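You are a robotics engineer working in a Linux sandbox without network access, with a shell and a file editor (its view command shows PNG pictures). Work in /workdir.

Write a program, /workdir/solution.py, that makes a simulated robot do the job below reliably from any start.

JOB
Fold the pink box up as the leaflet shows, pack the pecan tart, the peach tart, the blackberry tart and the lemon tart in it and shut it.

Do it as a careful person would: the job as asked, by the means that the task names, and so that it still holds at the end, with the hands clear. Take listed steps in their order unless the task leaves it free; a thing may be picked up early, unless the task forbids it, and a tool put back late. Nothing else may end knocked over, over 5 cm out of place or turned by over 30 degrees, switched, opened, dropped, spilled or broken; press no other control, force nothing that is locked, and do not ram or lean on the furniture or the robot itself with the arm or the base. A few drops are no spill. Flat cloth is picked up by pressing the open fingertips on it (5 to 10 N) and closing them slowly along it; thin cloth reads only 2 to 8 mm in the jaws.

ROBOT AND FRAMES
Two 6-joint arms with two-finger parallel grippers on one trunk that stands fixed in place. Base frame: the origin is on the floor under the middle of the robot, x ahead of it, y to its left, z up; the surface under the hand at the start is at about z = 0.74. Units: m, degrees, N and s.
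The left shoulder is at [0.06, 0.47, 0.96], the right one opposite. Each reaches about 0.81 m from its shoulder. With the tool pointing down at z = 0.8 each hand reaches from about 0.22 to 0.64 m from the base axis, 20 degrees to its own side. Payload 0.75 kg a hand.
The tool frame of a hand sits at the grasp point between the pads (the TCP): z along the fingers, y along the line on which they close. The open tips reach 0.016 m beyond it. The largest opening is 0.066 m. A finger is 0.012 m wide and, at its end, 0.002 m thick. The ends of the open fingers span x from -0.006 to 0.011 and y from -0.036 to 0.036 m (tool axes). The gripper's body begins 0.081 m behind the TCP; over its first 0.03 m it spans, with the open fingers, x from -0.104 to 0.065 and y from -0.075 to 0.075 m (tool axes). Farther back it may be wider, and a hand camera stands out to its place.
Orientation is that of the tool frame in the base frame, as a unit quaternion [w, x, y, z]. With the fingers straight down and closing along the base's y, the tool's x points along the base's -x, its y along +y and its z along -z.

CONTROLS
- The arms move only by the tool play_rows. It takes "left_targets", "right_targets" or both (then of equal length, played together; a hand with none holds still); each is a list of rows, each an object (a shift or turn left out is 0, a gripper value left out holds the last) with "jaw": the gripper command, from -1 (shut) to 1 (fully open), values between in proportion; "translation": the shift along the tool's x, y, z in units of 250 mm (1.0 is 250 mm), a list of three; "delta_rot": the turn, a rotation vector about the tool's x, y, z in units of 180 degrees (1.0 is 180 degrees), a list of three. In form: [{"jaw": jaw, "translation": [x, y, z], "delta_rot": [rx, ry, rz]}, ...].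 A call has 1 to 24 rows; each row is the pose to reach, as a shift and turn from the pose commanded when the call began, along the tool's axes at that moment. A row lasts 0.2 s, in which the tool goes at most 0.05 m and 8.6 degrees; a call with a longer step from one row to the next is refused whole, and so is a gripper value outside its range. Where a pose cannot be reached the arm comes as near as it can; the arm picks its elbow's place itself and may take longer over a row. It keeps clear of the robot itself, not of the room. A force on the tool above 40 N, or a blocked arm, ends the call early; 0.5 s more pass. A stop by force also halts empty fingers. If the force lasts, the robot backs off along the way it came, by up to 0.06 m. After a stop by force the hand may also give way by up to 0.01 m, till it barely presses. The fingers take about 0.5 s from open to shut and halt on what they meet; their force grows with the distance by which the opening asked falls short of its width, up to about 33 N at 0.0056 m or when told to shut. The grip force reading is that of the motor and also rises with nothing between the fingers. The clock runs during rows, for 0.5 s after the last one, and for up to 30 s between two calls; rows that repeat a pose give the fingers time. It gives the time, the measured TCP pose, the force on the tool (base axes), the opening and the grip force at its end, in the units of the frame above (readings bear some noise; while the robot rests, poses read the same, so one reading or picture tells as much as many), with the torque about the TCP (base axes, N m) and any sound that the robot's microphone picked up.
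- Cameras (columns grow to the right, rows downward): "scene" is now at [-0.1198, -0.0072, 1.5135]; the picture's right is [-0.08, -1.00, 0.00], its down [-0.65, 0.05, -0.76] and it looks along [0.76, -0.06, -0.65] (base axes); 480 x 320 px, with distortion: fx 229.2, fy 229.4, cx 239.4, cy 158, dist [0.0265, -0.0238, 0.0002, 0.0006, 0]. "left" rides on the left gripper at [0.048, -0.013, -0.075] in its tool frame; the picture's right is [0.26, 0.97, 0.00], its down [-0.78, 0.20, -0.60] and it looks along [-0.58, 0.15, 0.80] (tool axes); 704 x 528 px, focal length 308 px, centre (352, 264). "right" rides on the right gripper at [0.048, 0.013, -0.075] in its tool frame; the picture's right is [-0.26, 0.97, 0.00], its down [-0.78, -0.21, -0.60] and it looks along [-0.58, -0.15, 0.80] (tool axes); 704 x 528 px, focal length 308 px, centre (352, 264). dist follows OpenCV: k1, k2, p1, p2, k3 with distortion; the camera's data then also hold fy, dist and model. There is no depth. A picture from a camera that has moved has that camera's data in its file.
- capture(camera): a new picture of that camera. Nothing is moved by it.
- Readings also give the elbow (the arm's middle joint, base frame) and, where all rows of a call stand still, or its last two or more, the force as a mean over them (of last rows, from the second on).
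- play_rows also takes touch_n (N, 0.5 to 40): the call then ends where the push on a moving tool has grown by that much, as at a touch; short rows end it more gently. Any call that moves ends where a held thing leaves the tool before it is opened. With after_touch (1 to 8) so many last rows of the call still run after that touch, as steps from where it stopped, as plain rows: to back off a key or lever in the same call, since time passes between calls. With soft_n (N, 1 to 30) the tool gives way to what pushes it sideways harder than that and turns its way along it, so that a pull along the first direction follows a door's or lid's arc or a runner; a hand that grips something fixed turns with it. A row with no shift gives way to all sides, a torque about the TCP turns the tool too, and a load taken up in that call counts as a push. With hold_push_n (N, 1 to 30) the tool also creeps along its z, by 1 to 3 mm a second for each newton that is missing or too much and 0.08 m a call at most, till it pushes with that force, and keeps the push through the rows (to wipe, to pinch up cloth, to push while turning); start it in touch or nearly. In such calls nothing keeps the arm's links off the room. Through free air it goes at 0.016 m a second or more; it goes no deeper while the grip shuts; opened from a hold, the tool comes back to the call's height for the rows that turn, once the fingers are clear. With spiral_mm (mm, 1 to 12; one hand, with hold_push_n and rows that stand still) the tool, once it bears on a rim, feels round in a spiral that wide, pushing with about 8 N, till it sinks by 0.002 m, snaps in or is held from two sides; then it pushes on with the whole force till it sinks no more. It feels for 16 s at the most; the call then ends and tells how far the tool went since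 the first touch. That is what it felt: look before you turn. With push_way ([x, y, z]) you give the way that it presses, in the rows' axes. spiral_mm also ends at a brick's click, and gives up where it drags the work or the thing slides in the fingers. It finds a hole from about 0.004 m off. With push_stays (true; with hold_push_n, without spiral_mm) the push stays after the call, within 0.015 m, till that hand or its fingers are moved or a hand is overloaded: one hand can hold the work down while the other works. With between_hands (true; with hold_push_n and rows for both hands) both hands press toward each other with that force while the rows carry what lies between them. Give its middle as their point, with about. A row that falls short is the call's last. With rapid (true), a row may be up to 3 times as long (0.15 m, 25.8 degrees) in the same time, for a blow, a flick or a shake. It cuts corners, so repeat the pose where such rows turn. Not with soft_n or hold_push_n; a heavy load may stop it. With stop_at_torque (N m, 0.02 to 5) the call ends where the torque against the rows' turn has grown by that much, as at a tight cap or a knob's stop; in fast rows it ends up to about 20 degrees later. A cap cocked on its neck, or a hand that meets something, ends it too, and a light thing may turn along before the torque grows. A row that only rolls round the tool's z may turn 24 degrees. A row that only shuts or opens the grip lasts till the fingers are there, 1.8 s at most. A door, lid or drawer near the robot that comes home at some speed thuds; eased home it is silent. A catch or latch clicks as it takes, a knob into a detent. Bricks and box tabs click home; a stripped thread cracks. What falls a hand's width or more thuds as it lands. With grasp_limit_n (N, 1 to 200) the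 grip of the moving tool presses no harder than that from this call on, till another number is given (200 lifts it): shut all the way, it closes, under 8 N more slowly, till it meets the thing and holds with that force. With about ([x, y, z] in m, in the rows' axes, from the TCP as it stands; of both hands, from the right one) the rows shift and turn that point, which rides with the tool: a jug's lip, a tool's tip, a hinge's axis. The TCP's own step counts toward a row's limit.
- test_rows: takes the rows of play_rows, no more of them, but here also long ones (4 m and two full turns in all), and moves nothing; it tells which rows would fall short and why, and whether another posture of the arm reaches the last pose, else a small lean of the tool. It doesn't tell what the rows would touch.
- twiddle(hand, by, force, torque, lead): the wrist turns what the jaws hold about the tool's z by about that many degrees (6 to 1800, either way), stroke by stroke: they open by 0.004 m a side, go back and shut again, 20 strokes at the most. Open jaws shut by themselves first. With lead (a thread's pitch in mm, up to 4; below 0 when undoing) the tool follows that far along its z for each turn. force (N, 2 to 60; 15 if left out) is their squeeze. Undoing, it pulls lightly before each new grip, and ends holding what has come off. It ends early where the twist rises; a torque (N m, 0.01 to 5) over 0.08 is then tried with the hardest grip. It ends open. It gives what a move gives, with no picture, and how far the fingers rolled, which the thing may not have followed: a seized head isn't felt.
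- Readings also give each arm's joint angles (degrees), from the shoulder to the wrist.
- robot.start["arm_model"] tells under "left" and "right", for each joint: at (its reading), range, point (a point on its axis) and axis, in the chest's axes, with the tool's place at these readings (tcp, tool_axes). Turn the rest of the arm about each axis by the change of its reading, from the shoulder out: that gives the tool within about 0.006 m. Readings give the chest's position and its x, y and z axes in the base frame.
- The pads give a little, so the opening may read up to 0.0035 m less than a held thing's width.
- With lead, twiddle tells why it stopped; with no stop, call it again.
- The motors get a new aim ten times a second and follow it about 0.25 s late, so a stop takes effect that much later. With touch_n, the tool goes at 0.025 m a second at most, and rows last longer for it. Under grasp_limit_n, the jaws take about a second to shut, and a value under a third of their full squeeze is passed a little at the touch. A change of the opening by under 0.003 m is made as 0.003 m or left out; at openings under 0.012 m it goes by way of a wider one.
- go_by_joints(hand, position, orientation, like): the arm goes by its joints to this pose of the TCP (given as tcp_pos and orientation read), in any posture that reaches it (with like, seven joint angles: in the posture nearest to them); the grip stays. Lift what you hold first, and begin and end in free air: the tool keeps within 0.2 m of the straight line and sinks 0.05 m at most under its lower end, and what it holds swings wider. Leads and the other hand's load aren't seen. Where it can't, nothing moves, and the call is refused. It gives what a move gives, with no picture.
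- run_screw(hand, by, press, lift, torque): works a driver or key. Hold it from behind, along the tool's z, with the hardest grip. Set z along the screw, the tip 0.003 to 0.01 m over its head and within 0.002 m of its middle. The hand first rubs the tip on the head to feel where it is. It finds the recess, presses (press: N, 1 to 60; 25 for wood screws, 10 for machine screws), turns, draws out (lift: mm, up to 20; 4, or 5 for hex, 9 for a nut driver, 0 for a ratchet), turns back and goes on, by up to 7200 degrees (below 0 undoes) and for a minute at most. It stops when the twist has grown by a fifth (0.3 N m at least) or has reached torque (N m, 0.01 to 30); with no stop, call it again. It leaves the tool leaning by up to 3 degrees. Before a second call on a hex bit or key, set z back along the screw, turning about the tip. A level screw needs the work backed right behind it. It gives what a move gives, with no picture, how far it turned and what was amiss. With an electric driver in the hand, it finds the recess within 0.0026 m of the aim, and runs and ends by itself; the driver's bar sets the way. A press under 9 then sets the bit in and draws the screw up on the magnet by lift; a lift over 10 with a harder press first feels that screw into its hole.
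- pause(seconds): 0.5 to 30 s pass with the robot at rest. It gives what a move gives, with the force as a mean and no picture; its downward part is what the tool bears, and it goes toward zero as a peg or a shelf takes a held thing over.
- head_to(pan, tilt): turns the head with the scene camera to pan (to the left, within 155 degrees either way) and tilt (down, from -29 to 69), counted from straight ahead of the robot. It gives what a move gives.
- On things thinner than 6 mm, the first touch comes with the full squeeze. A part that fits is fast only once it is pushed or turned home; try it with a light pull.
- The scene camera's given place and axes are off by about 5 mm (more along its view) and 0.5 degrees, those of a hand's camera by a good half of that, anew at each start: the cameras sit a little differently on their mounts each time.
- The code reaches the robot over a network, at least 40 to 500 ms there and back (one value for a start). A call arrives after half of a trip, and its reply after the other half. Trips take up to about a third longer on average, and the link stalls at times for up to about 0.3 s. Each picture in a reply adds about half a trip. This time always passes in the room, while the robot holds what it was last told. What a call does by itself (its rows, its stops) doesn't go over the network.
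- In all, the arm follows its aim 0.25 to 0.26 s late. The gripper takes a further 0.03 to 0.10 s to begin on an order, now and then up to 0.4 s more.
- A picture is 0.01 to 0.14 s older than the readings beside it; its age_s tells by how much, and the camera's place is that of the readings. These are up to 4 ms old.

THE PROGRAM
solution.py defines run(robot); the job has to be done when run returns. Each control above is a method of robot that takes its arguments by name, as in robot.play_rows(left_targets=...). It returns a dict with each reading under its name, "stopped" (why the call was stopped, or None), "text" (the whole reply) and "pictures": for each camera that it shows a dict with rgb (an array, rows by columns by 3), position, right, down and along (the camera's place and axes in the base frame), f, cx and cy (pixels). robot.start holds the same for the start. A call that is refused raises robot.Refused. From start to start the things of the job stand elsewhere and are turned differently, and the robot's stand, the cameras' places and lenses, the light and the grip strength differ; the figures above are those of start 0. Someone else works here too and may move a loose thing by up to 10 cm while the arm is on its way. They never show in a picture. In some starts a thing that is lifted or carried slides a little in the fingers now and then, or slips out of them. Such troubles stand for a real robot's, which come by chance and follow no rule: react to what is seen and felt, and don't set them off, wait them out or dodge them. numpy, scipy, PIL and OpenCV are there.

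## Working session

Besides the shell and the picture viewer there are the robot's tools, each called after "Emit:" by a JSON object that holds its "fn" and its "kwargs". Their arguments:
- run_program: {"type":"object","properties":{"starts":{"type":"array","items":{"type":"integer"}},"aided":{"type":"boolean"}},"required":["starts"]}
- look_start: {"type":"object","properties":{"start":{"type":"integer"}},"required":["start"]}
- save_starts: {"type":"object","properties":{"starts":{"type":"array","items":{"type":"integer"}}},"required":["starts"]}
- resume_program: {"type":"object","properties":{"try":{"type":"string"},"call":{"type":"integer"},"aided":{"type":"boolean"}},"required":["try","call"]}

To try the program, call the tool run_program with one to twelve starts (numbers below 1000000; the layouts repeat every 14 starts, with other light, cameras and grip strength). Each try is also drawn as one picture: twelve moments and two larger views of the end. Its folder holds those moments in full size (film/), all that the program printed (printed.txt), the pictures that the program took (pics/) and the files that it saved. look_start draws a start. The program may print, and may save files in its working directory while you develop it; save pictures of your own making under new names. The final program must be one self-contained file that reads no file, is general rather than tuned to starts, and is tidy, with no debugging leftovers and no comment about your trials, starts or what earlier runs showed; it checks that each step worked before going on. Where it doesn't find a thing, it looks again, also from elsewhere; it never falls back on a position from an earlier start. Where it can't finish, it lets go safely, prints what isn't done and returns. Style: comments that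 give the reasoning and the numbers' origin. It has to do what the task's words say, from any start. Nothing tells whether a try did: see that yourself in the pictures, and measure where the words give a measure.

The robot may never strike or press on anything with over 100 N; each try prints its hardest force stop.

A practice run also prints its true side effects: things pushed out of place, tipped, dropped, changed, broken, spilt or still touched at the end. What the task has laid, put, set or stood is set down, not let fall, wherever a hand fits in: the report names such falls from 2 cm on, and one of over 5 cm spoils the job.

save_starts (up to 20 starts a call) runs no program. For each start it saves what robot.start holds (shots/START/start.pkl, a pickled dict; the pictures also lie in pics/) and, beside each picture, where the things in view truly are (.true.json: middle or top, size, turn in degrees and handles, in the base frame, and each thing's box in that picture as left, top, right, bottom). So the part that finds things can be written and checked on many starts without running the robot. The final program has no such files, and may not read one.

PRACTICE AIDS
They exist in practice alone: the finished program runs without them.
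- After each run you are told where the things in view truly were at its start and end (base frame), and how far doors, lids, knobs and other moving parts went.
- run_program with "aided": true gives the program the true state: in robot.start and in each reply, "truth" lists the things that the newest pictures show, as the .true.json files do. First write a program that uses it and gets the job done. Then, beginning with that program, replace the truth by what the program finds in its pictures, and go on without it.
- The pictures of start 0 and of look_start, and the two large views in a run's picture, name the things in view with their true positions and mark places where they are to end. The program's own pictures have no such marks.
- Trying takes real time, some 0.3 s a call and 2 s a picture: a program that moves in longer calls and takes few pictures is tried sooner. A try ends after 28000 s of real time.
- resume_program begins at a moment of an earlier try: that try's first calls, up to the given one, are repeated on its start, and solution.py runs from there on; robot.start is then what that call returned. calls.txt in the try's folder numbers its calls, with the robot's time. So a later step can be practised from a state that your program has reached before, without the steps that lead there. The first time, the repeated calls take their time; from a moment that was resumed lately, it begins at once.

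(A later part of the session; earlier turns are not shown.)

Emit:
{"fn": "run_program", "kwargs": {"starts": [32,62,64,66,68,69,71,73,74,77,81,84], "aided": true}}

```text
start 32: the program ran to its end; ended at 1470 s after 577 calls; force stops 1, the hardest at 40 N; side effects: none; picture: runs/089_start32/film.png
truly, at the start (base frame, m): pink box middle [0.392, 0.07, 0.741], turned -31.0 degrees; pecan tart middle [0.587, -0.27, 0.755], turned 166.0 degrees; pink box inside top [0.393, 0.072, 0.743], turned -31.0 degrees; peach tart middle [0.508, -0.251, 0.755], turned -157.0 degrees; blackberry tart middle [0.566, -0.358, 0.755], turned -120.0 degrees; lemon tart middle [0.486, -0.338, 0.755], turned -83.0 degrees; small baking sheet middle [0.537, -0.304, 0.744], turned 166.0 degrees; pink box front wall middle [0.337, -0.022, 0.741], turned to -0.0 degrees (shut 90.0, open 0.0); pink box wall top middle [0.322, -0.046, 0.741], turned to -0.0 degrees (shut 90.0, open 0.0); pink box left side middle [0.305, 0.123, 0.741], turned to -0.0 degrees (shut 90.0, open 0.0); pink box left front ear middle [0.249, 0.031, 0.741], turned to -0.0 degrees (shut 90.0, open 0.0); pink box inner wall middle [0.307, -0.071, 0.741], turned to 0.0 degrees (shut 90.0, open 0.0); pink box right side middle [0.48, 0.017, 0.741], turned to -0.0 degrees (shut 90.0, open 0.0); pink box right front ear middle [0.424, -0.075, 0.741], turned to -0.0 degrees (shut 90.0, open 0.0); pink box back wall middle [0.448, 0.162, 0.741], turned to -0.0 degrees (shut 90.0, open 0.0); pink box left back ear middle [0.36, 0.214, 0.741], turned to 0.0 degrees (shut 90.0, open 0.0)
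truly, at the end (base frame, m): pink box middle [0.421, -0.042, 0.741], turned 0.0 degrees; pecan tart middle [0.389, -0.01, 0.754], turned -64.0 degrees; peach tart middle [0.452, -0.011, 0.754], turned 22.0 degrees; blackberry tart middle [0.449, -0.068, 0.754], turned 1.0 degrees; small baking sheet middle [0.537, -0.304, 0.744], turned 166.0 degrees; pink box wall top middle [0.422, -0.121, 0.793], turned to 81.0 degrees (shut 90.0, open 0.0); pink box front wall middle [0.422, -0.124, 0.767], turned to 89.5 degrees (shut 90.0, open 0.0); pink box inner wall middle [0.422, -0.117, 0.768], turned to 98.1 degrees (shut 90.0, open 0.0); pink box lid flap middle [0.421, -0.113, 0.766], turned to 87.0 degrees (shut 90.0, open 0.0)
truly, parts that move: pink box front wall turns from 90 (shut) to 0 (open) degrees: -0 at the start, -0 to 90.5 on the way, 89.5 at the end; pink box wall top turns from 90 (shut) to 0 (open) degrees: -0 at the start, -0.1 to 97.5 on the way, 81 at the end; pink box left side turns from 90 (shut) to 0 (open) degrees: -0 at the start, -0 to 139.9 on the way, 89.5 at the end; pink box left front ear turns from 90 (shut) to 0 (open) degrees: -0 at the start, -10.1 to 146.3 on the way, 89.6 at the end; pink box inner wall turns from 90 (shut) to 0 (open) degrees: 0 at the start, 0 to 111.6 on the way, 98.1 at the end; pink box right side turns from 90 (shut) to 0 (open) degrees: -0 at the start, -0 to 148.8 on the way, 89.5 at the end; pink box right front ear turns from 90 (shut) to 0 (open) degrees: -0 at the start, -28.1 to 141.9 on the way, 89.6 at the end; pink box back wall turns from 90 (shut) to 0 (open) degrees: -0 at the start, -0.4 to 89.7 on the way, 88.9 at the end

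start 62: the program ran to its end; ended at 1142 s after 521 calls; force stops 1, the hardest at 40 N; side effects: none; picture: runs/089_start62/film.png
truly, at the start (base frame, m): pink box middle [0.468, 0.008, 0.741], turned 6.0 degrees; pecan tart middle [0.444, -0.359, 0.755], turned 104.0 degrees; pink box inside top [0.467, 0.01, 0.743], turned 6.0 degrees; peach tart middle [0.425, -0.279, 0.755], turned 141.0 degrees; blackberry tart middle [0.357, -0.38, 0.755], turned 178.0 degrees; lemon tart middle [0.337, -0.3, 0.755], turned -145.0 degrees; pink box left side middle [0.366, -0.003, 0.741], turned to -0.0 degrees (shut 90.0, open 0.0); pink box left front ear middle [0.378, -0.11, 0.741], turned to -0.0 degrees (shut 90.0, open 0.0); pink box left back ear middle [0.355, 0.103, 0.741], turned to 0.0 degrees (shut 90.0, open 0.0); pink box front wall middle [0.479, -0.098, 0.741], turned to -0.0 degrees (shut 90.0, open 0.0); pink box back wall middle [0.456, 0.115, 0.741], turned to -0.0 degrees (shut 90.0, open 0.0); pink box wall top middle [0.482, -0.127, 0.741], turned to -0.0 degrees (shut 90.0, open 0.0); pink box left lid wing middle [0.354, 0.21, 0.741], turned to 0.0 degrees (shut 90.0, open 0.0); pink box inner wall middle [0.485, -0.155, 0.741], turned to 0.0 degrees (shut 90.0, open 0.0); small baking sheet middle [0.391, -0.33, 0.744], turned 104.0 degrees; pink box lid middle [0.445, 0.216, 0.741], turned to 0.0 degrees (shut 90.0, open 0.0)
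truly, at the end (base frame, m): pink box middle [0.424, -0.039, 0.741], turned 1.0 degrees; pecan tart middle [0.392, -0.007, 0.754], turned 59.0 degrees; peach tart middle [0.453, -0.008, 0.754], turned 140.0 degrees; blackberry tart middle [0.454, -0.066, 0.754], turned -61.0 degrees; small baking sheet middle [0.391, -0.33, 0.744], turned 104.0 degrees; pink box wall top middle [0.425, -0.117, 0.793], turned to 80.8 degrees (shut 90.0, open 0.0); pink box front wall middle [0.425, -0.121, 0.767], turned to 89.5 degrees (shut 90.0, open 0.0); pink box inner wall middle [0.425, -0.114, 0.768], turned to 98.3 degrees (shut 90.0, open 0.0); pink box lid flap middle [0.425, -0.109, 0.77], turned to 86.7 degrees (shut 90.0, open 0.0)
truly, parts that move: pink box left side turns from 90 (shut) to 0 (open) degrees: -0 at the start, -0 to 142 on the way, 89.5 at the end; pink box left front ear turns from 90 (shut) to 0 (open) degrees: -0 at the start, -16 to 144.1 on the way, 89.6 at the end; pink box left back ear turns from 90 (shut) to 0 (open) degrees: 0 at the start, -15.9 to 143.8 on the way, 89.4 at the end; pink box front wall turns from 90 (shut) to 0 (open) degrees: -0 at the start, -0 to 90.6 on the way, 89.5 at the end; pink box back wall turns from 90 (shut) to 0 (open) degrees: -0 at the start, -0.6 to 90 on the way, 87.5 at the end; pink box wall top turns from 90 (shut) to 0 (open) degrees: -0 at the start, -0.1 to 97.4 on the way, 80.8 at the end; pink box left lid wing turns from 90 (shut) to 0 (open) degrees: 0 at the start, 0 to 159.1 on the way, 90.7 at the end; pink box inner wall turns from 90 (shut) to 0 (open) degrees: 0 at the start, 0 to 112.5 on the way, 98.3 at the end

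start 64: the program ran to its end; ended at 1198 s after 550 calls; force stops 1, the hardest at 40 N; side effects: none; picture: runs/089_start64/film.png
truly, at the start (base frame, m): pink box middle [0.445, 0.049, 0.741], turned 1.0 degrees; pecan tart middle [0.453, -0.268, 0.755], turned -179.0 degrees; pink box inside top [0.445, 0.051, 0.743], turned 1.0 degrees; peach tart middle [0.371, -0.27, 0.755], turned -142.0 degrees; blackberry tart middle [0.455, -0.358, 0.755], turned -105.0 degrees; lemon tart middle [0.373, -0.36, 0.755], turned -68.0 degrees; pink box left side middle [0.343, 0.048, 0.741], turned to -0.0 degrees (shut 90.0, open 0.0); pink box left front ear middle [0.344, -0.059, 0.741], turned to -0.0 degrees (shut 90.0, open 0.0); pink box front wall middle [0.446, -0.058, 0.741], turned to -0.0 degrees (shut 90.0, open 0.0); pink box wall top middle [0.446, -0.087, 0.741], turned to -0.0 degrees (shut 90.0, open 0.0); pink box inner wall middle [0.446, -0.116, 0.741], turned to 0.0 degrees (shut 90.0, open 0.0); pink box left back ear middle [0.342, 0.155, 0.741], turned to 0.0 degrees (shut 90.0, open 0.0); pink box back wall middle [0.444, 0.156, 0.741], turned to -0.0 degrees (shut 90.0, open 0.0); pink box right side middle [0.547, 0.05, 0.741], turned to -0.0 degrees (shut 90.0, open 0.0); pink box right front ear middle [0.548, -0.058, 0.741], turned to -0.0 degrees (shut 90.0, open 0.0); small baking sheet middle [0.413, -0.314, 0.744], turned -179.0 degrees
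truly, at the end (base frame, m): pink box middle [0.42, -0.044, 0.741], turned 1.0 degrees; pecan tart middle [0.39, -0.015, 0.754], turned 119.0 degrees; peach tart middle [0.451, -0.012, 0.754], turned 40.0 degrees; blackberry tart middle [0.449, -0.074, 0.754], turned 14.0 degrees; small baking sheet middle [0.413, -0.314, 0.744], turned -179.0 degrees; pink box wall top middle [0.421, -0.123, 0.793], turned to 81.3 degrees (shut 90.0, open 0.0); pink box front wall middle [0.421, -0.126, 0.767], turned to 89.5 degrees (shut 90.0, open 0.0); pink box inner wall middle [0.421, -0.119, 0.768], turned to 97.8 degrees (shut 90.0, open 0.0); pink box lid flap middle [0.421, -0.115, 0.771], turned to 87.0 degrees (shut 90.0, open 0.0)
truly, parts that move: pink box left side turns from 90 (shut) to 0 (open) degrees: -0 at the start, -0 to 141.4 on the way, 89.5 at the end; pink box left front ear turns from 90 (shut) to 0 (open) degrees: -0 at the start, -14.2 to 148.7 on the way, 89.6 at the end; pink box front wall turns from 90 (shut) to 0 (open) degrees: -0 at the start, -0 to 90.5 on the way, 89.5 at the end; pink box wall top turns from 90 (shut) to 0 (open) degrees: -0 at the start, -0.1 to 98.6 on the way, 81.3 at the end; pink box inner wall turns from 90 (shut) to 0 (open) degrees: 0 at the start, 0 to 110.5 on the way, 97.8 at the end; pink box left back ear turns from 90 (shut) to 0 (open) degrees: 0 at the start, -14.2 to 145.7 on the way, 89.4 at the end; pink box back wall turns from 90 (shut) to 0 (open) degrees: -0 at the start, -0.1 to 89.3 on the way, 87.5 at the end; pink box right side turns from 90 (shut) to 0 (open) degrees: -0 at the start, -0 to 141.1 on the way, 89.5 at the end

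start 66: the program ran to its end; ended at 1292 s after 519 calls; force stops 0; side effects: none; picture: runs/089_start66/film.png
truly, at the start (base frame, m): pink box middle [0.419, 0.103, 0.741], turned 18.0 degrees; pecan tart middle [0.499, -0.234, 0.755], turned -151.0 degrees; pink box inside top [0.418, 0.104, 0.743], turned 18.0 degrees; peach tart middle [0.427, -0.274, 0.755], turned -114.0 degrees; blackberry tart middle [0.542, -0.312, 0.755], turned -77.0 degrees; lemon tart middle [0.471, -0.352, 0.755], turned -40.0 degrees; pink box left front ear middle [0.356, -0.031, 0.741], turned to -0.0 degrees (shut 90.0, open 0.0); pink box left side middle [0.322, 0.071, 0.741], turned to -0.0 degrees (shut 90.0, open 0.0); pink box front wall middle [0.452, 0.001, 0.741], turned to -0.0 degrees (shut 90.0, open 0.0); pink box wall top middle [0.462, -0.026, 0.741], turned to -0.0 degrees (shut 90.0, open 0.0); pink box inner wall middle [0.47, -0.053, 0.741], turned to -0.0 degrees (shut 90.0, open 0.0); pink box left back ear middle [0.288, 0.172, 0.741], turned to 0.0 degrees (shut 90.0, open 0.0); pink box back wall middle [0.385, 0.205, 0.741], turned to -0.0 degrees (shut 90.0, open 0.0); pink box right front ear middle [0.549, 0.033, 0.741], turned to -0.0 degrees (shut 90.0, open 0.0); pink box right side middle [0.515, 0.135, 0.741], turned to -0.0 degrees (shut 90.0, open 0.0); small baking sheet middle [0.485, -0.293, 0.744], turned -151.0 degrees
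truly, at the end (base frame, m): pink box middle [0.42, -0.036, 0.741], turned 1.0 degrees; pecan tart middle [0.449, -0.004, 0.754], turned 29.0 degrees; peach tart middle [0.39, -0.004, 0.754], turned 6.0 degrees; lemon tart middle [0.451, -0.064, 0.754], turned 80.0 degrees; small baking sheet middle [0.485, -0.293, 0.744], turned -151.0 degrees; pink box wall top middle [0.422, -0.114, 0.793], turned to 81.1 degrees (shut 90.0, open 0.0); pink box front wall middle [0.422, -0.118, 0.767], turned to 89.5 degrees (shut 90.0, open 0.0); pink box inner wall middle [0.422, -0.11, 0.768], turned to 98.0 degrees (shut 90.0, open 0.0); pink box lid flap middle [0.422, -0.106, 0.771], turned to 86.9 degrees (shut 90.0, open 0.0)
truly, parts that move: pink box left front ear turns from 90 (shut) to 0 (open) degrees: -0 at the start, -13.2 to 147.7 on the way, 89.6 at the end; pink box left side turns from 90 (shut) to 0 (open) degrees: -0 at the start, -0 to 141 on the way, 89.5 at the end; pink box front wall turns from 90 (shut) to 0 (open) degrees: -0 at the start, -0 to 90.5 on the way, 89.5 at the end; pink box wall top turns from 90 (shut) to 0 (open) degrees: -0 at the start, -0.1 to 97.9 on the way, 81.1 at the end; pink box inner wall turns from 90 (shut) to 0 (open) degrees: -0 at the start, -0 to 110.3 on the way, 98 at the end; pink box left back ear turns from 90 (shut) to 0 (open) degrees: 0 at the start, -13.2 to 149.9 on the way, 84 at the end; pink box back wall turns from 90 (shut) to 0 (open) degrees: -0 at the start, -1.2 to 89.3 on the way, 87.5 at the end; pink box right front ear turns from 90 (shut) to 0 (open) degrees: -0 at the start, -22 to 155 on the way, 89.6 at the end

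start 68: the program ran to its end; ended at 1180 s after 569 calls; force stops 0; side effects: none; picture: runs/089_start68/film.png
truly, at the start (base frame, m): pink box middle [0.474, 0.147, 0.741], turned 179.0 degrees; pecan tart middle [0.546, -0.256, 0.755], turned -116.0 degrees; pink box inside top [0.474, 0.146, 0.743], turned 179.0 degrees; peach tart middle [0.511, -0.33, 0.755], turned -79.0 degrees; blackberry tart middle [0.628, -0.295, 0.755], turned -42.0 degrees; lemon tart middle [0.592, -0.369, 0.755], turned -5.0 degrees; pink box lid flap middle [0.468, -0.159, 0.741], turned to 0.0 degrees (shut 90.0, open 0.0); pink box right lid wing middle [0.378, -0.063, 0.741], turned to 0.0 degrees (shut 90.0, open 0.0); pink box right back ear middle [0.37, 0.042, 0.741], turned to 0.0 degrees (shut 90.0, open 0.0); pink box lid middle [0.47, -0.062, 0.741], turned to 0.0 degrees (shut 90.0, open 0.0); pink box right side middle [0.371, 0.149, 0.741], turned to -0.0 degrees (shut 90.0, open 0.0); small baking sheet middle [0.569, -0.313, 0.744], turned -116.0 degrees; pink box back wall middle [0.472, 0.04, 0.741], turned to -0.0 degrees (shut 90.0, open 0.0); pink box left lid wing middle [0.562, -0.067, 0.741], turned to 0.0 degrees (shut 90.0, open 0.0); pink box right front ear middle [0.373, 0.257, 0.741], turned to -0.0 degrees (shut 90.0, open 0.0); pink box left back ear middle [0.574, 0.039, 0.741], turned to 0.0 degrees (shut 90.0, open 0.0)
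truly, at the end (base frame, m): pink box middle [0.417, -0.04, 0.741], turned 2.0 degrees; pecan tart middle [0.384, -0.009, 0.754], turned -175.0 degrees; peach tart middle [0.448, -0.007, 0.754], turned 116.0 degrees; blackberry tart middle [0.448, -0.069, 0.754], turned -100.0 degrees; small baking sheet middle [0.569, -0.313, 0.744], turned -116.0 degrees; pink box wall top middle [0.419, -0.118, 0.793], turned to 80.4 degrees (shut 90.0, open 0.0); pink box front wall middle [0.419, -0.122, 0.767], turned to 89.5 degrees (shut 90.0, open 0.0); pink box inner wall middle [0.419, -0.115, 0.768], turned to 98.7 degrees (shut 90.0, open 0.0); pink box lid flap middle [0.419, -0.111, 0.765], turned to 86.5 degrees (shut 90.0, open 0.0)
truly, parts that move: pink box lid flap turns from 90 (shut) to 0 (open) degrees: 0 at the start, 0 to 112.3 on the way, 86.5 at the end; pink box right lid wing turns from 90 (shut) to 0 (open) degrees: 0 at the start, 0 to 157.3 on the way, 88.7 at the end; pink box right back ear turns from 90 (shut) to 0 (open) degrees: 0 at the start, -20.2 to 144.9 on the way, 89.5 at the end; pink box lid turns from 90 (shut) to 0 (open) degrees: 0 at the start, -1.6 to 93.5 on the way, 93.5 at the end; pink box right side turns from 90 (shut) to 0 (open) degrees: -0 at the start, -0 to 143.5 on the way, 89.6 at the end; pink box back wall turns from 90 (shut) to 0 (open) degrees: -0 at the start, -1.3 to 89 on the way, 89 at the end; pink box left lid wing turns from 90 (shut) to 0 (open) degrees: 0 at the start, 0 to 161.7 on the way, 90.9 at the end; pink box right front ear turns from 90 (shut) to 0 (open) degrees: -0 at the start, -20.3 to 164.1 on the way, 89.6 at the end

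start 69: the program ran to its end; ended at 1224 s after 533 calls; force stops 0; side effects: none; picture: runs/089_start69/film.png
truly, at the start (base frame, m): pink box middle [0.35, 0.053, 0.741], turned 4.0 degrees; pecan tart middle [0.443, -0.221, 0.755], turned -139.0 degrees; pink box inside top [0.35, 0.055, 0.743], turned 4.0 degrees; peach tart middle [0.381, -0.275, 0.755], turned -102.0 degrees; blackberry tart middle [0.501, -0.29, 0.755], turned -65.0 degrees; lemon tart middle [0.439, -0.343, 0.755], turned -28.0 degrees; small baking sheet middle [0.441, -0.282, 0.744], turned -139.0 degrees; pink box left side middle [0.248, 0.046, 0.741], turned to -0.0 degrees (shut 90.0, open 0.0); pink box left front ear middle [0.255, -0.061, 0.741], turned to -0.0 degrees (shut 90.0, open 0.0); pink box front wall middle [0.357, -0.054, 0.741], turned to -0.0 degrees (shut 90.0, open 0.0); pink box wall top middle [0.359, -0.083, 0.741], turned to -0.0 degrees (shut 90.0, open 0.0); pink box inner wall middle [0.361, -0.111, 0.741], turned to 0.0 degrees (shut 90.0, open 0.0); pink box left back ear middle [0.24, 0.152, 0.741], turned to 0.0 degrees (shut 90.0, open 0.0); pink box back wall middle [0.342, 0.16, 0.741], turned to -0.0 degrees (shut 90.0, open 0.0); pink box right side middle [0.452, 0.06, 0.741], turned to -0.0 degrees (shut 90.0, open 0.0); pink box right front ear middle [0.459, -0.047, 0.741], turned to -0.0 degrees (shut 90.0, open 0.0)
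truly, at the end (base frame, m): pink box middle [0.415, -0.034, 0.741], turned 1.0 degrees; pecan tart middle [0.44, -0.004, 0.754], turned -123.0 degrees; peach tart middle [0.387, -0.003, 0.754], turned 18.0 degrees; lemon tart middle [0.447, -0.064, 0.754], turned 92.0 degrees; small baking sheet middle [0.441, -0.282, 0.744], turned -139.0 degrees; pink box wall top middle [0.417, -0.113, 0.793], turned to 80.1 degrees (shut 90.0, open 0.0); pink box front wall middle [0.417, -0.116, 0.767], turned to 89.5 degrees (shut 90.0, open 0.0); pink box inner wall middle [0.417, -0.109, 0.768], turned to 99.0 degrees (shut 90.0, open 0.0); pink box lid flap middle [0.417, -0.104, 0.77], turned to 86.8 degrees (shut 90.0, open 0.0)
truly, parts that move: pink box left side turns from 90 (shut) to 0 (open) degrees: -0 at the start, -0 to 141 on the way, 89.5 at the end; pink box left front ear turns from 90 (shut) to 0 (open) degrees: -0 at the start, -13.2 to 149.5 on the way, 89.6 at the end; pink box front wall turns from 90 (shut) to 0 (open) degrees: -0 at the start, -0 to 90.6 on the way, 89.5 at the end; pink box wall top turns from 90 (shut) to 0 (open) degrees: -0 at the start, -0.1 to 98.6 on the way, 80.1 at the end; pink box inner wall turns from 90 (shut) to 0 (open) degrees: 0 at the start, 0 to 109.1 on the way, 99 at the end; pink box left back ear turns from 90 (shut) to 0 (open) degrees: 0 at the start, -13.2 to 149.7 on the way, 89.4 at the end; pink box back wall turns from 90 (shut) to 0 (open) degrees: -0 at the start, -0.4 to 89.3 on the way, 87.6 at the end; pink box right side turns from 90 (shut) to 0 (open) degrees: -0 at the start, -0 to 142.3 on the way, 89.5 at the end

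start 71: the program ran to its end; ended at 948 s after 442 calls; force stops 0; side effects: none; picture: runs/089_start71/film.png
truly, at the start (base frame, m): pink box middle [0.434, 0.19, 0.741], turned -159.0 degrees; pecan tart middle [0.645, -0.215, 0.755], turned -143.0 degrees; pink box inside top [0.435, 0.189, 0.743], turned -159.0 degrees; peach tart middle [0.58, -0.264, 0.755], turned -106.0 degrees; blackberry tart middle [0.699, -0.287, 0.755], turned -69.0 degrees; lemon tart middle [0.634, -0.336, 0.755], turned -32.0 degrees; pink box right back ear middle [0.378, 0.054, 0.741], turned to 0.0 degrees (shut 90.0, open 0.0); pink box right side middle [0.339, 0.153, 0.741], turned to -0.0 degrees (shut 90.0, open 0.0); pink box back wall middle [0.473, 0.091, 0.741], turned to -0.0 degrees (shut 90.0, open 0.0); pink box right lid wing middle [0.426, -0.041, 0.741], turned to 0.0 degrees (shut 90.0, open 0.0); pink box lid middle [0.511, -0.004, 0.741], turned to 0.0 degrees (shut 90.0, open 0.0); pink box right front ear middle [0.3, 0.253, 0.741], turned to -0.0 degrees (shut 90.0, open 0.0); pink box front wall middle [0.395, 0.29, 0.741], turned to -0.0 degrees (shut 90.0, open 0.0); pink box left back ear middle [0.568, 0.128, 0.741], turned to 0.0 degrees (shut 90.0, open 0.0); pink box left side middle [0.529, 0.228, 0.741], turned to -0.0 degrees (shut 90.0, open 0.0); pink box wall top middle [0.384, 0.317, 0.741], turned to -0.0 degrees (shut 90.0, open 0.0)
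truly, at the end (base frame, m): pink box middle [0.434, 0.07, 0.741], turned 0.0 degrees; pecan tart middle [0.645, -0.215, 0.755], turned -143.0 degrees; pink box inside top [0.434, 0.072, 0.743], turned 0.0 degrees; peach tart middle [0.58, -0.264, 0.755], turned -106.0 degrees; blackberry tart middle [0.699, -0.287, 0.755], turned -69.0 degrees; lemon tart middle [0.634, -0.336, 0.755], turned -32.0 degrees; pink box lid flap middle [0.432, 0.377, 0.742], turned to 0.4 degrees (shut 90.0, open 0.0); pink box left lid wing middle [0.341, 0.282, 0.742], turned to 0.5 degrees (shut 90.0, open 0.0); pink box lid middle [0.433, 0.279, 0.741], turned to -0.0 degrees (shut 90.0, open 0.0); pink box left back ear middle [0.353, 0.176, 0.767], turned to 0.5 degrees (shut 90.0, open 0.0); pink box right lid wing middle [0.524, 0.283, 0.742], turned to 0.2 degrees (shut 90.0, open 0.0); pink box back wall middle [0.433, 0.177, 0.741], turned to 0.0 degrees (shut 90.0, open 0.0); pink box right back ear middle [0.519, 0.177, 0.766], turned to -12.3 degrees (shut 90.0, open 0.0); small baking sheet middle [0.639, -0.275, 0.744], turned -143.0 degrees; pink box left side middle [0.353, 0.07, 0.767], turned to 80.7 degrees (shut 90.0, open 0.0); pink box inner wall middle [0.435, -0.045, 0.813], turned to 34.1 degrees (shut 90.0, open 0.0)
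truly, parts that move: pink box right back ear turns from 90 (shut) to 0 (open) degrees: 0 at the start, -30.2 to 0.1 on the way, -12.3 at the end; pink box right side turns from 90 (shut) to 0 (open) degrees: -0 at the start, -0 to 147.7 on the way, 82.8 at the end; pink box back wall turns from 90 (shut) to 0 (open) degrees: -0 at the start, -2.3 to 2.5 on the way, 0 at the end; pink box right lid wing turns from 90 (shut) to 0 (open) degrees: 0 at the start, 0 to 0.2 on the way, 0.2 at the end; pink box lid turns from 90 (shut) to 0 (open) degrees: 0 at the start, -0.6 to 1.5 on the way, -0 at the end; pink box right front ear turns from 90 (shut) to 0 (open) degrees: -0 at the start, -30.3 to 148.3 on the way, 83.2 at the end; pink box front wall turns from 90 (shut) to 0 (open) degrees: -0 at the start, -0 to 91.3 on the way, 53.2 at the end; pink box left back ear turns from 90 (shut) to 0 (open) degrees: 0 at the start, -13.5 to 0.5 on the way, 0.5 at the end

start 73: the program ran to its end; ended at 1170 s after 478 calls; force stops 0; side effects: none; picture: runs/089_start73/film.png
truly, at the start (base frame, m): pink box middle [0.469, 0.258, 0.741], turned 24.0 degrees; pecan tart middle [0.511, -0.235, 0.755], turned -88.0 degrees; pink box inside top [0.468, 0.26, 0.743], turned 24.0 degrees; peach tart middle [0.514, -0.317, 0.755], turned -51.0 degrees; blackberry tart middle [0.601, -0.231, 0.755], turned -14.0 degrees; lemon tart middle [0.604, -0.313, 0.755], turned 23.0 degrees; small baking sheet middle [0.558, -0.274, 0.744], turned -88.0 degrees; pink box left front ear middle [0.419, 0.119, 0.741], turned to -0.0 degrees (shut 90.0, open 0.0); pink box left side middle [0.375, 0.217, 0.741], turned to -0.0 degrees (shut 90.0, open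 0.0); pink box left back ear middle [0.333, 0.315, 0.741], turned to 0.0 degrees (shut 90.0, open 0.0); pink box front wall middle [0.512, 0.16, 0.741], turned to -0.0 degrees (shut 90.0, open 0.0); pink box wall top middle [0.524, 0.134, 0.741], turned to -0.0 degrees (shut 90.0, open 0.0); pink box inner wall middle [0.535, 0.108, 0.741], turned to 0.0 degrees (shut 90.0, open 0.0); pink box back wall middle [0.426, 0.356, 0.741], turned to -0.0 degrees (shut 90.0, open 0.0)
truly, at the end (base frame, m): pink box middle [0.423, -0.041, 0.741], turned 0.0 degrees; pecan tart middle [0.389, -0.01, 0.754], turned -149.0 degrees; peach tart middle [0.45, -0.011, 0.754], turned -36.0 degrees; blackberry tart middle [0.453, -0.069, 0.754], turned -89.0 degrees; small baking sheet middle [0.558, -0.274, 0.744], turned -88.0 degrees; pink box wall top middle [0.423, -0.119, 0.793], turned to 79.8 degrees (shut 90.0, open 0.0); pink box front wall middle [0.423, -0.123, 0.767], turned to 89.5 degrees (shut 90.0, open 0.0); pink box inner wall middle [0.423, -0.115, 0.769], turned to 99.3 degrees (shut 90.0, open 0.0); pink box lid flap middle [0.423, -0.111, 0.771], turned to 87.1 degrees (shut 90.0, open 0.0)
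truly, parts that move: pink box left front ear turns from 90 (shut) to 0 (open) degrees: -0 at the start, -14.3 to 149.4 on the way, 89.6 at the end; pink box left side turns from 90 (shut) to 0 (open) degrees: -0 at the start, -0 to 141.5 on the way, 89.5 at the end; pink box left back ear turns from 90 (shut) to 0 (open) degrees: 0 at the start, -14.2 to 149.7 on the way, 89.4 at the end; pink box front wall turns from 90 (shut) to 0 (open) degrees: -0 at the start, -0 to 90.5 on the way, 89.5 at the end; pink box wall top turns from 90 (shut) to 0 (open) degrees: -0 at the start, -0 to 96.4 on the way, 79.8 at the end; pink box inner wall turns from 90 (shut) to 0 (open) degrees: 0 at the start, 0 to 111.1 on the way, 99.3 at the end; pink box back wall turns from 90 (shut) to 0 (open) degrees: -0 at the start, -0.3 to 90.1 on the way, 87.5 at the end; pink box left lid wing turns from 90 (shut) to 0 (open) degrees: 0 at the start, 0 to 162.8 on the way, 91.6 at the end

start 74: the program ran to its end; ended at 1307 s after 568 calls; force stops 2, the hardest at 40 N; side effects: none; picture: runs/089_start74/film.png
truly, at the start (base frame, m): pink box middle [0.392, 0.07, 0.741], turned -31.0 degrees; pecan tart middle [0.587, -0.27, 0.755], turned 166.0 degrees; pink box inside top [0.393, 0.071, 0.743], turned -31.0 degrees; peach tart middle [0.507, -0.251, 0.755], turned -157.0 degrees; blackberry tart middle [0.566, -0.358, 0.755], turned -120.0 degrees; lemon tart middle [0.486, -0.338, 0.755], turned -83.0 degrees; pink box front wall middle [0.337, -0.022, 0.741], turned to -0.0 degrees (shut 90.0, open 0.0); pink box wall top middle [0.322, -0.046, 0.741], turned to -0.0 degrees (shut 90.0, open 0.0); pink box inner wall middle [0.307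, -0.071, 0.741], turned to 0.0 degrees (shut 90.0, open 0.0); pink box left front ear middle [0.249, 0.031, 0.741], turned to -0.0 degrees (shut 90.0, open 0.0); pink box left side middle [0.305, 0.123, 0.741], turned to -0.0 degrees (shut 90.0, open 0.0); pink box right front ear middle [0.424, -0.075, 0.741], turned to -0.0 degrees (shut 90.0, open 0.0); small baking sheet middle [0.537, -0.304, 0.744], turned 166.0 degrees; pink box right side middle [0.48, 0.017, 0.741], turned to -0.0 degrees (shut 90.0, open 0.0); pink box back wall middle [0.448, 0.162, 0.741], turned to -0.0 degrees (shut 90.0, open 0.0); pink box left back ear middle [0.36, 0.214, 0.741], turned to 0.0 degrees (shut 90.0, open 0.0)
truly, at the end (base frame, m): pink box middle [0.421, -0.042, 0.741], turned 1.0 degrees; pecan tart middle [0.39, -0.009, 0.754], turned -60.0 degrees; peach tart middle [0.45, -0.008, 0.754], turned -157.0 degrees; lemon tart middle [0.452, -0.067, 0.754], turned 34.0 degrees; small baking sheet middle [0.537, -0.304, 0.744], turned 166.0 degrees; pink box wall top middle [0.422, -0.12, 0.793], turned to 80.7 degrees (shut 90.0, open 0.0); pink box front wall middle [0.422, -0.124, 0.767], turned to 89.5 degrees (shut 90.0, open 0.0); pink box inner wall middle [0.422, -0.116, 0.768], turned to 98.4 degrees (shut 90.0, open 0.0); pink box lid flap middle [0.422, -0.113, 0.765], turned to 87.8 degrees (shut 90.0, open 0.0)
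truly, parts that move: pink box front wall turns from 90 (shut) to 0 (open) degrees: -0 at the start, -0 to 90.5 on the way, 89.5 at the end; pink box wall top turns from 90 (shut) to 0 (open) degrees: -0 at the start, -0.1 to 97.1 on the way, 80.7 at the end; pink box inner wall turns from 90 (shut) to 0 (open) degrees: 0 at the start, -0.1 to 112.2 on the way, 98.4 at the end; pink box left front ear turns from 90 (shut) to 0 (open) degrees: -0 at the start, -8.1 to 151.6 on the way, 89.6 at the end; pink box left side turns from 90 (shut) to 0 (open) degrees: -0 at the start, -0 to 140.3 on the way, 89.5 at the end; pink box right front ear turns from 90 (shut) to 0 (open) degrees: -0 at the start, -20.9 to 148.9 on the way, 89.6 at the end; pink box right side turns from 90 (shut) to 0 (open) degrees: -0 at the start, -0 to 146 on the way, 89.5 at the end; pink box back wall turns from 90 (shut) to 0 (open) degrees: -0 at the start, -0.2 to 90 on the way, 90 at the end

start 77: the program ran to its end; ended at 1346 s after 604 calls; force stops 0; side effects: none; picture: runs/089_start77/film.png
truly, at the start (base frame, m): pink box middle [0.421, 0.044, 0.741], turned 46.0 degrees; pecan tart middle [0.345, -0.341, 0.755], turned -8.0 degrees; pink box inside top [0.42, 0.046, 0.743], turned 46.0 degrees; peach tart middle [0.426, -0.352, 0.755], turned 29.0 degrees; blackberry tart middle [0.357, -0.252, 0.755], turned 66.0 degrees; lemon tart middle [0.438, -0.263, 0.755], turned 103.0 degrees; pink box left side middle [0.35, -0.029, 0.741], turned to 0.0 degrees (shut 90.0, open 0.0); pink box left back ear middle [0.273, 0.045, 0.741], turned to 0.0 degrees (shut 90.0, open 0.0); pink box back wall middle [0.344, 0.119, 0.741], turned to -0.0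 degrees (shut 90.0, open 0.0); pink box left front ear middle [0.428, -0.104, 0.741], turned to -0.0 degrees (shut 90.0, open 0.0); pink box front wall middle [0.498, -0.03, 0.741], turned to -0.0 degrees (shut 90.0, open 0.0); small baking sheet middle [0.392, -0.302, 0.744], turned -8.0 degrees; pink box right side middle [0.492, 0.118, 0.741], turned to -0.0 degrees (shut 90.0, open 0.0); pink box left lid wing middle [0.204, 0.125, 0.741], turned to 0.0 degrees (shut 90.0, open 0.0); pink box wall top middle [0.519, -0.05, 0.741], turned to -0.0 degrees (shut 90.0, open 0.0); pink box right back ear middle [0.415, 0.192, 0.741], turned to 0.0 degrees (shut 90.0, open 0.0)
truly, at the end (base frame, m): pink box middle [0.419, -0.037, 0.741], turned 2.0 degrees; pecan tart middle [0.445, -0.005, 0.754], turned 141.0 degrees; peach tart middle [0.387, -0.007, 0.754], turned 163.0 degrees; blackberry tart middle [0.449, -0.065, 0.754], turned 170.0 degrees; small baking sheet middle [0.392, -0.302, 0.744], turned -8.0 degrees; pink box wall top middle [0.421, -0.115, 0.793], turned to 80.4 degrees (shut 90.0, open 0.0); pink box front wall middle [0.421, -0.119, 0.767], turned to 89.5 degrees (shut 90.0, open 0.0); pink box inner wall middle [0.421, -0.112, 0.768], turned to 98.7 degrees (shut 90.0, open 0.0); pink box lid flap middle [0.421, -0.107, 0.77], turned to 86.7 degrees (shut 90.0, open 0.0)
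truly, parts that move: pink box left side turns from 90 (shut) to 0 (open) degrees: 0 at the start, 0 to 140.1 on the way, 89.5 at the end; pink box left back ear turns from 90 (shut) to 0 (open) degrees: 0 at the start, -11.4 to 150.9 on the way, 89.4 at the end; pink box back wall turns from 90 (shut) to 0 (open) degrees: -0 at the start, -1.1 to 90 on the way, 87.5 at the end; pink box left front ear turns from 90 (shut) to 0 (open) degrees: -0 at the start, -11.4 to 151.4 on the way, 89.6 at the end; pink box front wall turns from 90 (shut) to 0 (open) degrees: -0 at the start, -0 to 90.5 on the way, 89.5 at the end; pink box right side turns from 90 (shut) to 0 (open) degrees: -0 at the start, -0 to 143.7 on the way, 89.5 at the end; pink box left lid wing turns from 90 (shut) to 0 (open) degrees: 0 at the start, 0 to 158.7 on the way, 88.3 at the end; pink box wall top turns from 90 (shut) to 0 (open) degrees: -0 at the start, -0.1 to 97.5 on the way, 80.4 at the end

start 81: the program ran to its end; ended at 1009 s after 449 calls; force stops 1, the hardest at 44 N; side effects: none; picture: runs/089_start81/film.png
truly, at the start (base frame, m): pink box middle [0.437, 0.082, 0.741], turned -7.0 degrees; pecan tart middle [0.542, -0.351, 0.755], turned 49.0 degrees; pink box inside top [0.437, 0.083, 0.743], turned -7.0 degrees; peach tart middle [0.597, -0.289, 0.755], turned 86.0 degrees; blackberry tart middle [0.475, -0.292, 0.755], turned 123.0 degrees; lemon tart middle [0.529, -0.23, 0.755], turned 160.0 degrees; pink box left side middle [0.335, 0.094, 0.741], turned to -0.0 degrees (shut 90.0, open 0.0); pink box left front ear middle [0.323, -0.013, 0.741], turned to -0.0 degrees (shut 90.0, open 0.0); small baking sheet middle [0.536,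 -0.291, 0.744], turned 49.0 degrees; pink box front wall middle [0.424, -0.025, 0.741], turned to -0.0 degrees (shut 90.0, open 0.0); pink box wall top middle [0.421, -0.054, 0.741], turned to -0.0 degrees (shut 90.0, open 0.0); pink box inner wall middle [0.417, -0.082, 0.741], turned to 0.0 degrees (shut 90.0, open 0.0); pink box left back ear middle [0.348, 0.2, 0.741], turned to 0.0 degrees (shut 90.0, open 0.0); pink box back wall middle [0.449, 0.188, 0.741], turned to -0.0 degrees (shut 90.0, open 0.0); pink box right side middle [0.538, 0.07, 0.741], turned to -0.0 degrees (shut 90.0, open 0.0); pink box right front ear middle [0.525, -0.037, 0.741], turned to -0.0 degrees (shut 90.0, open 0.0)
truly, at the end (base frame, m): pink box middle [0.428, 0.07, 0.742], turned 1.0 degrees; pecan tart middle [0.542, -0.351, 0.755], turned 49.0 degrees; pink box inside top [0.428, 0.072, 0.743], turned 1.0 degrees; peach tart middle [0.597, -0.289, 0.755], turned 86.0 degrees; blackberry tart middle [0.475, -0.292, 0.755], turned 123.0 degrees; lemon tart middle [0.529, -0.23, 0.755], turned 160.0 degrees; pink box lid flap middle [0.425, 0.376, 0.742], turned to 1.1 degrees (shut 90.0, open 0.0); pink box left lid wing middle [0.334, 0.282, 0.742], turned to 0.7 degrees (shut 90.0, open 0.0); pink box lid middle [0.426, 0.279, 0.741], turned to 0.0 degrees (shut 90.0, open 0.0); small baking sheet middle [0.536, -0.291, 0.744], turned 49.0 degrees; pink box left back ear middle [0.347, 0.176, 0.767], turned to -1.5 degrees (shut 90.0, open 0.0); pink box right lid wing middle [0.518, 0.283, 0.742], turned to 0.3 degrees (shut 90.0, open 0.0); pink box back wall middle [0.427, 0.177, 0.742], turned to -0.0 degrees (shut 90.0, open 0.0); pink box right back ear middle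 [0.51, 0.177, 0.766], turned to -5.7 degrees (shut 90.0, open 0.0); pink box left side middle [0.348, 0.069, 0.767], turned to 82.5 degrees (shut 90.0, open 0.0); pink box inner wall middle [0.429, -0.042, 0.813], turned to 26.0 degrees (shut 90.0, open 0.0)
truly, parts that move: pink box left side turns from 90 (shut) to 0 (open) degrees: -0 at the start, -0 to 142.1 on the way, 82.5 at the end; pink box left front ear turns from 90 (shut) to 0 (open) degrees: -0 at the start, -16 to 139.2 on the way, 81.5 at the end; pink box front wall turns from 90 (shut) to 0 (open) degrees: -0 at the start, -0 to 91.4 on the way, 51.8 at the end; pink box wall top turns from 90 (shut) to 0 (open) degrees: -0 at the start, -0 to 60.6 on the way, 20.4 at the end; pink box inner wall turns from 90 (shut) to 0 (open) degrees: 0 at the start, 0 to 121.3 on the way, 26 at the end; pink box left back ear turns from 90 (shut) to 0 (open) degrees: 0 at the start, -15.9 to 0.2 on the way, -1.5 at the end; pink box back wall turns from 90 (shut) to 0 (open) degrees: -0 at the start, -1.5 to 4 on the way, -0 at the end; pink box right side turns from 90 (shut) to 0 (open) degrees: -0 at the start, -0 to 145.1 on the way, 82.9 at the end

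start 84: the program ran to its end; ended at 1230 s after 518 calls; force stops 0; side effects: none; picture: runs/089_start84/film.png
truly, at the start (base frame, m): pink box middle [0.462, 0.066, 0.741], turned 5.0 degrees; pecan tart middle [0.445, -0.363, 0.755], turned 66.0 degrees; pink box inside top [0.462, 0.067, 0.743], turned 5.0 degrees; peach tart middle [0.479, -0.288, 0.755], turned 103.0 degrees; blackberry tart middle [0.363, -0.326, 0.755], turned 140.0 degrees; lemon tart middle [0.397, -0.251, 0.755], turned 177.0 degrees; small baking sheet middle [0.421, -0.307, 0.744], turned 66.0 degrees; pink box left side middle [0.361, 0.057, 0.741], turned to -0.0 degrees (shut 90.0, open 0.0); pink box left back ear middle [0.352, 0.163, 0.741], turned to 0.0 degrees (shut 90.0, open 0.0); pink box left front ear middle [0.37, -0.05, 0.741], turned to -0.0 degrees (shut 90.0, open 0.0); pink box back wall middle [0.453, 0.173, 0.741], turned to -0.0 degrees (shut 90.0, open 0.0); pink box front wall middle [0.472, -0.041, 0.741], turned to -0.0 degrees (shut 90.0, open 0.0); pink box wall top middle [0.474, -0.07, 0.741], turned to -0.0 degrees (shut 90.0, open 0.0); pink box inner wall middle [0.477, -0.098, 0.741], turned to 0.0 degrees (shut 90.0, open 0.0); pink box left lid wing middle [0.353, 0.27, 0.741], turned to 0.0 degrees (shut 90.0, open 0.0); pink box right side middle [0.564, 0.075, 0.741], turned to -0.0 degrees (shut 90.0, open 0.0)
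truly, at the end (base frame, m): pink box middle [0.42, -0.037, 0.741], turned 2.0 degrees; pecan tart middle [0.447, -0.008, 0.754], turned 97.0 degrees; peach tart middle [0.389, -0.005, 0.754], turned -135.0 degrees; lemon tart middle [0.456, -0.068, 0.754], turned -78.0 degrees; small baking sheet middle [0.421, -0.307, 0.744], turned 66.0 degrees; pink box wall top middle [0.423, -0.116, 0.793], turned to 79.8 degrees (shut 90.0, open 0.0); pink box front wall middle [0.423, -0.119, 0.767], turned to 89.5 degrees (shut 90.0, open 0.0); pink box inner wall middle [0.423, -0.112, 0.768], turned to 99.3 degrees (shut 90.0, open 0.0); pink box lid flap middle [0.422, -0.108, 0.767], turned to 86.2 degrees (shut 90.0, open 0.0)
truly, parts that move: pink box left side turns from 90 (shut) to 0 (open) degrees: -0 at the start, -0 to 143.2 on the way, 90.2 at the end; pink box left back ear turns from 90 (shut) to 0 (open) degrees: 0 at the start, -19 to 154.7 on the way, 86.1 at the end; pink box left front ear turns from 90 (shut) to 0 (open) degrees: -0 at the start, -19 to 142.8 on the way, 89.6 at the end; pink box back wall turns from 90 (shut) to 0 (open) degrees: -0 at the start, -0.2 to 89.8 on the way, 88.2 at the end; pink box front wall turns from 90 (shut) to 0 (open) degrees: -0 at the start, -0.3 to 90.6 on the way, 89.5 at the end; pink box wall top turns from 90 (shut) to 0 (open) degrees: -0 at the start, -0.1 to 98.7 on the way, 79.8 at the end; pink box inner wall turns from 90 (shut) to 0 (open) degrees: 0 at the start, 0 to 111.6 on the way, 99.3 at the end; pink box left lid wing turns from 90 (shut) to 0 (open) degrees: 0 at the start, 0 to 158 on the way, 89.9 at the end
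```

```bash
cd /workdir; for d in runs/089_*; do echo == $d; grep -E "TROUBLE|GAVE|Error|File|END|MOVED" $d/log.txt | cut -c1-250; done; cat lg.sh
```

```text
== runs/089_start32
MOVED #70 : the box keeps moving away @ raise_sides prise straddle drag approach
#577 END  (421.0 -42.0 0.0) FE-=90 FW=90 WT=81 IW=98 FL=87
== runs/089_start62
MOVED #103 : the box keeps moving away @ raise_sides prise straddle drag approach
#521 END  (424.0 -39.0 1.0) FW=90 WT=81 IW=98 FL=87
== runs/089_start64
MOVED #74 : the box keeps moving away @ raise_sides prise straddle drag approach
#550 END  (420.0 -44.0 1.0) FE-=90 FW=90 WT=81 IW=98 FL=87
== runs/089_start66
MOVED #78 : the box keeps moving away @ raise_sides prise straddle drag approach
#519 END  (420.0 -36.0 1.0) FW=90 WT=81 IW=98 FL=87
== runs/089_start68
#569 END  (417.0 -40.0 2.0) FW=90 WT=80 IW=99 FL=86
== runs/089_start69
#533 END  (415.0 -34.0 1.0) FW=90 WT=80 IW=99 FL=87
== runs/089_start71
MOVED #112 : the box keeps moving away @ raise_sides prise straddle drag approach
TROUBLE #234 : the inner wall's tabs did not click @ lock_front roll_front
TROUBLE #301 : the inner wall's tabs did not click @ lock_front roll_front
TROUBLE #369 : the inner wall's tabs did not click @ lock_front roll_front
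TROUBLE #436 : the inner wall's tabs did not click @ lock_front roll_front
GAVE UP lock the front wall
== runs/089_start73
#478 END  (423.0 -41.0 0.0) FW=90 WT=80 IW=99 FL=87
== runs/089_start74
MOVED #56 : the box keeps moving away @ raise_sides prise straddle drag approach
MOVED #61 : the box keeps moving away @ raise_sides prise straddle drag approach
#568 END  (421.0 -42.0 1.0) FW=90 WT=81 IW=98 FL=88
== runs/089_start77
MOVED #112 : the box keeps moving away @ raise_sides prise straddle drag approach
#604 END  (419.0 -37.0 2.0) FW=90 WT=80 IW=99 FL=87
== runs/089_start81
TROUBLE #239 : the inner wall's tabs did not click @ lock_front roll_front
TROUBLE #306 : the arm was stopped: stopped in row 2 (right hand): the force on the tool passed its limit at 44 N (the readings are from after the stop); the commanded pose is now the measured one @ lock_front roll_front move play
TROUBLE #377 : the inner wall's tabs did not click @ lock_front roll_front
TROUBLE #443 : the inner wall's tabs did not click @ lock_front roll_front
GAVE UP lock the front wall
== runs/089_start84
MOVED #400 : the box keeps moving away @ prop_lid carry grip approach
#518 END  (420.0 -37.0 2.0) FW=90 WT=80 IW=99 FL=86
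# sh lg.sh RUN[_startN] FROMCALL TOCALL [drop-regex] [width]
d=$(ls -d runs/$1* | tail -1)
awk -v a=${2:-0} -v b=${3:-9999} '/^#[0-9]+/{n=substr($1,2)+0} n>=a&&n<=b' $d/log.txt | sed -E "s/${4:-ZZZZ}//g; s/\.0([ )])/\1/g; s/ +/ /g; s/stopped in row/row/; s/\(the readings.*//" | cut -c1-${5:-170}
```

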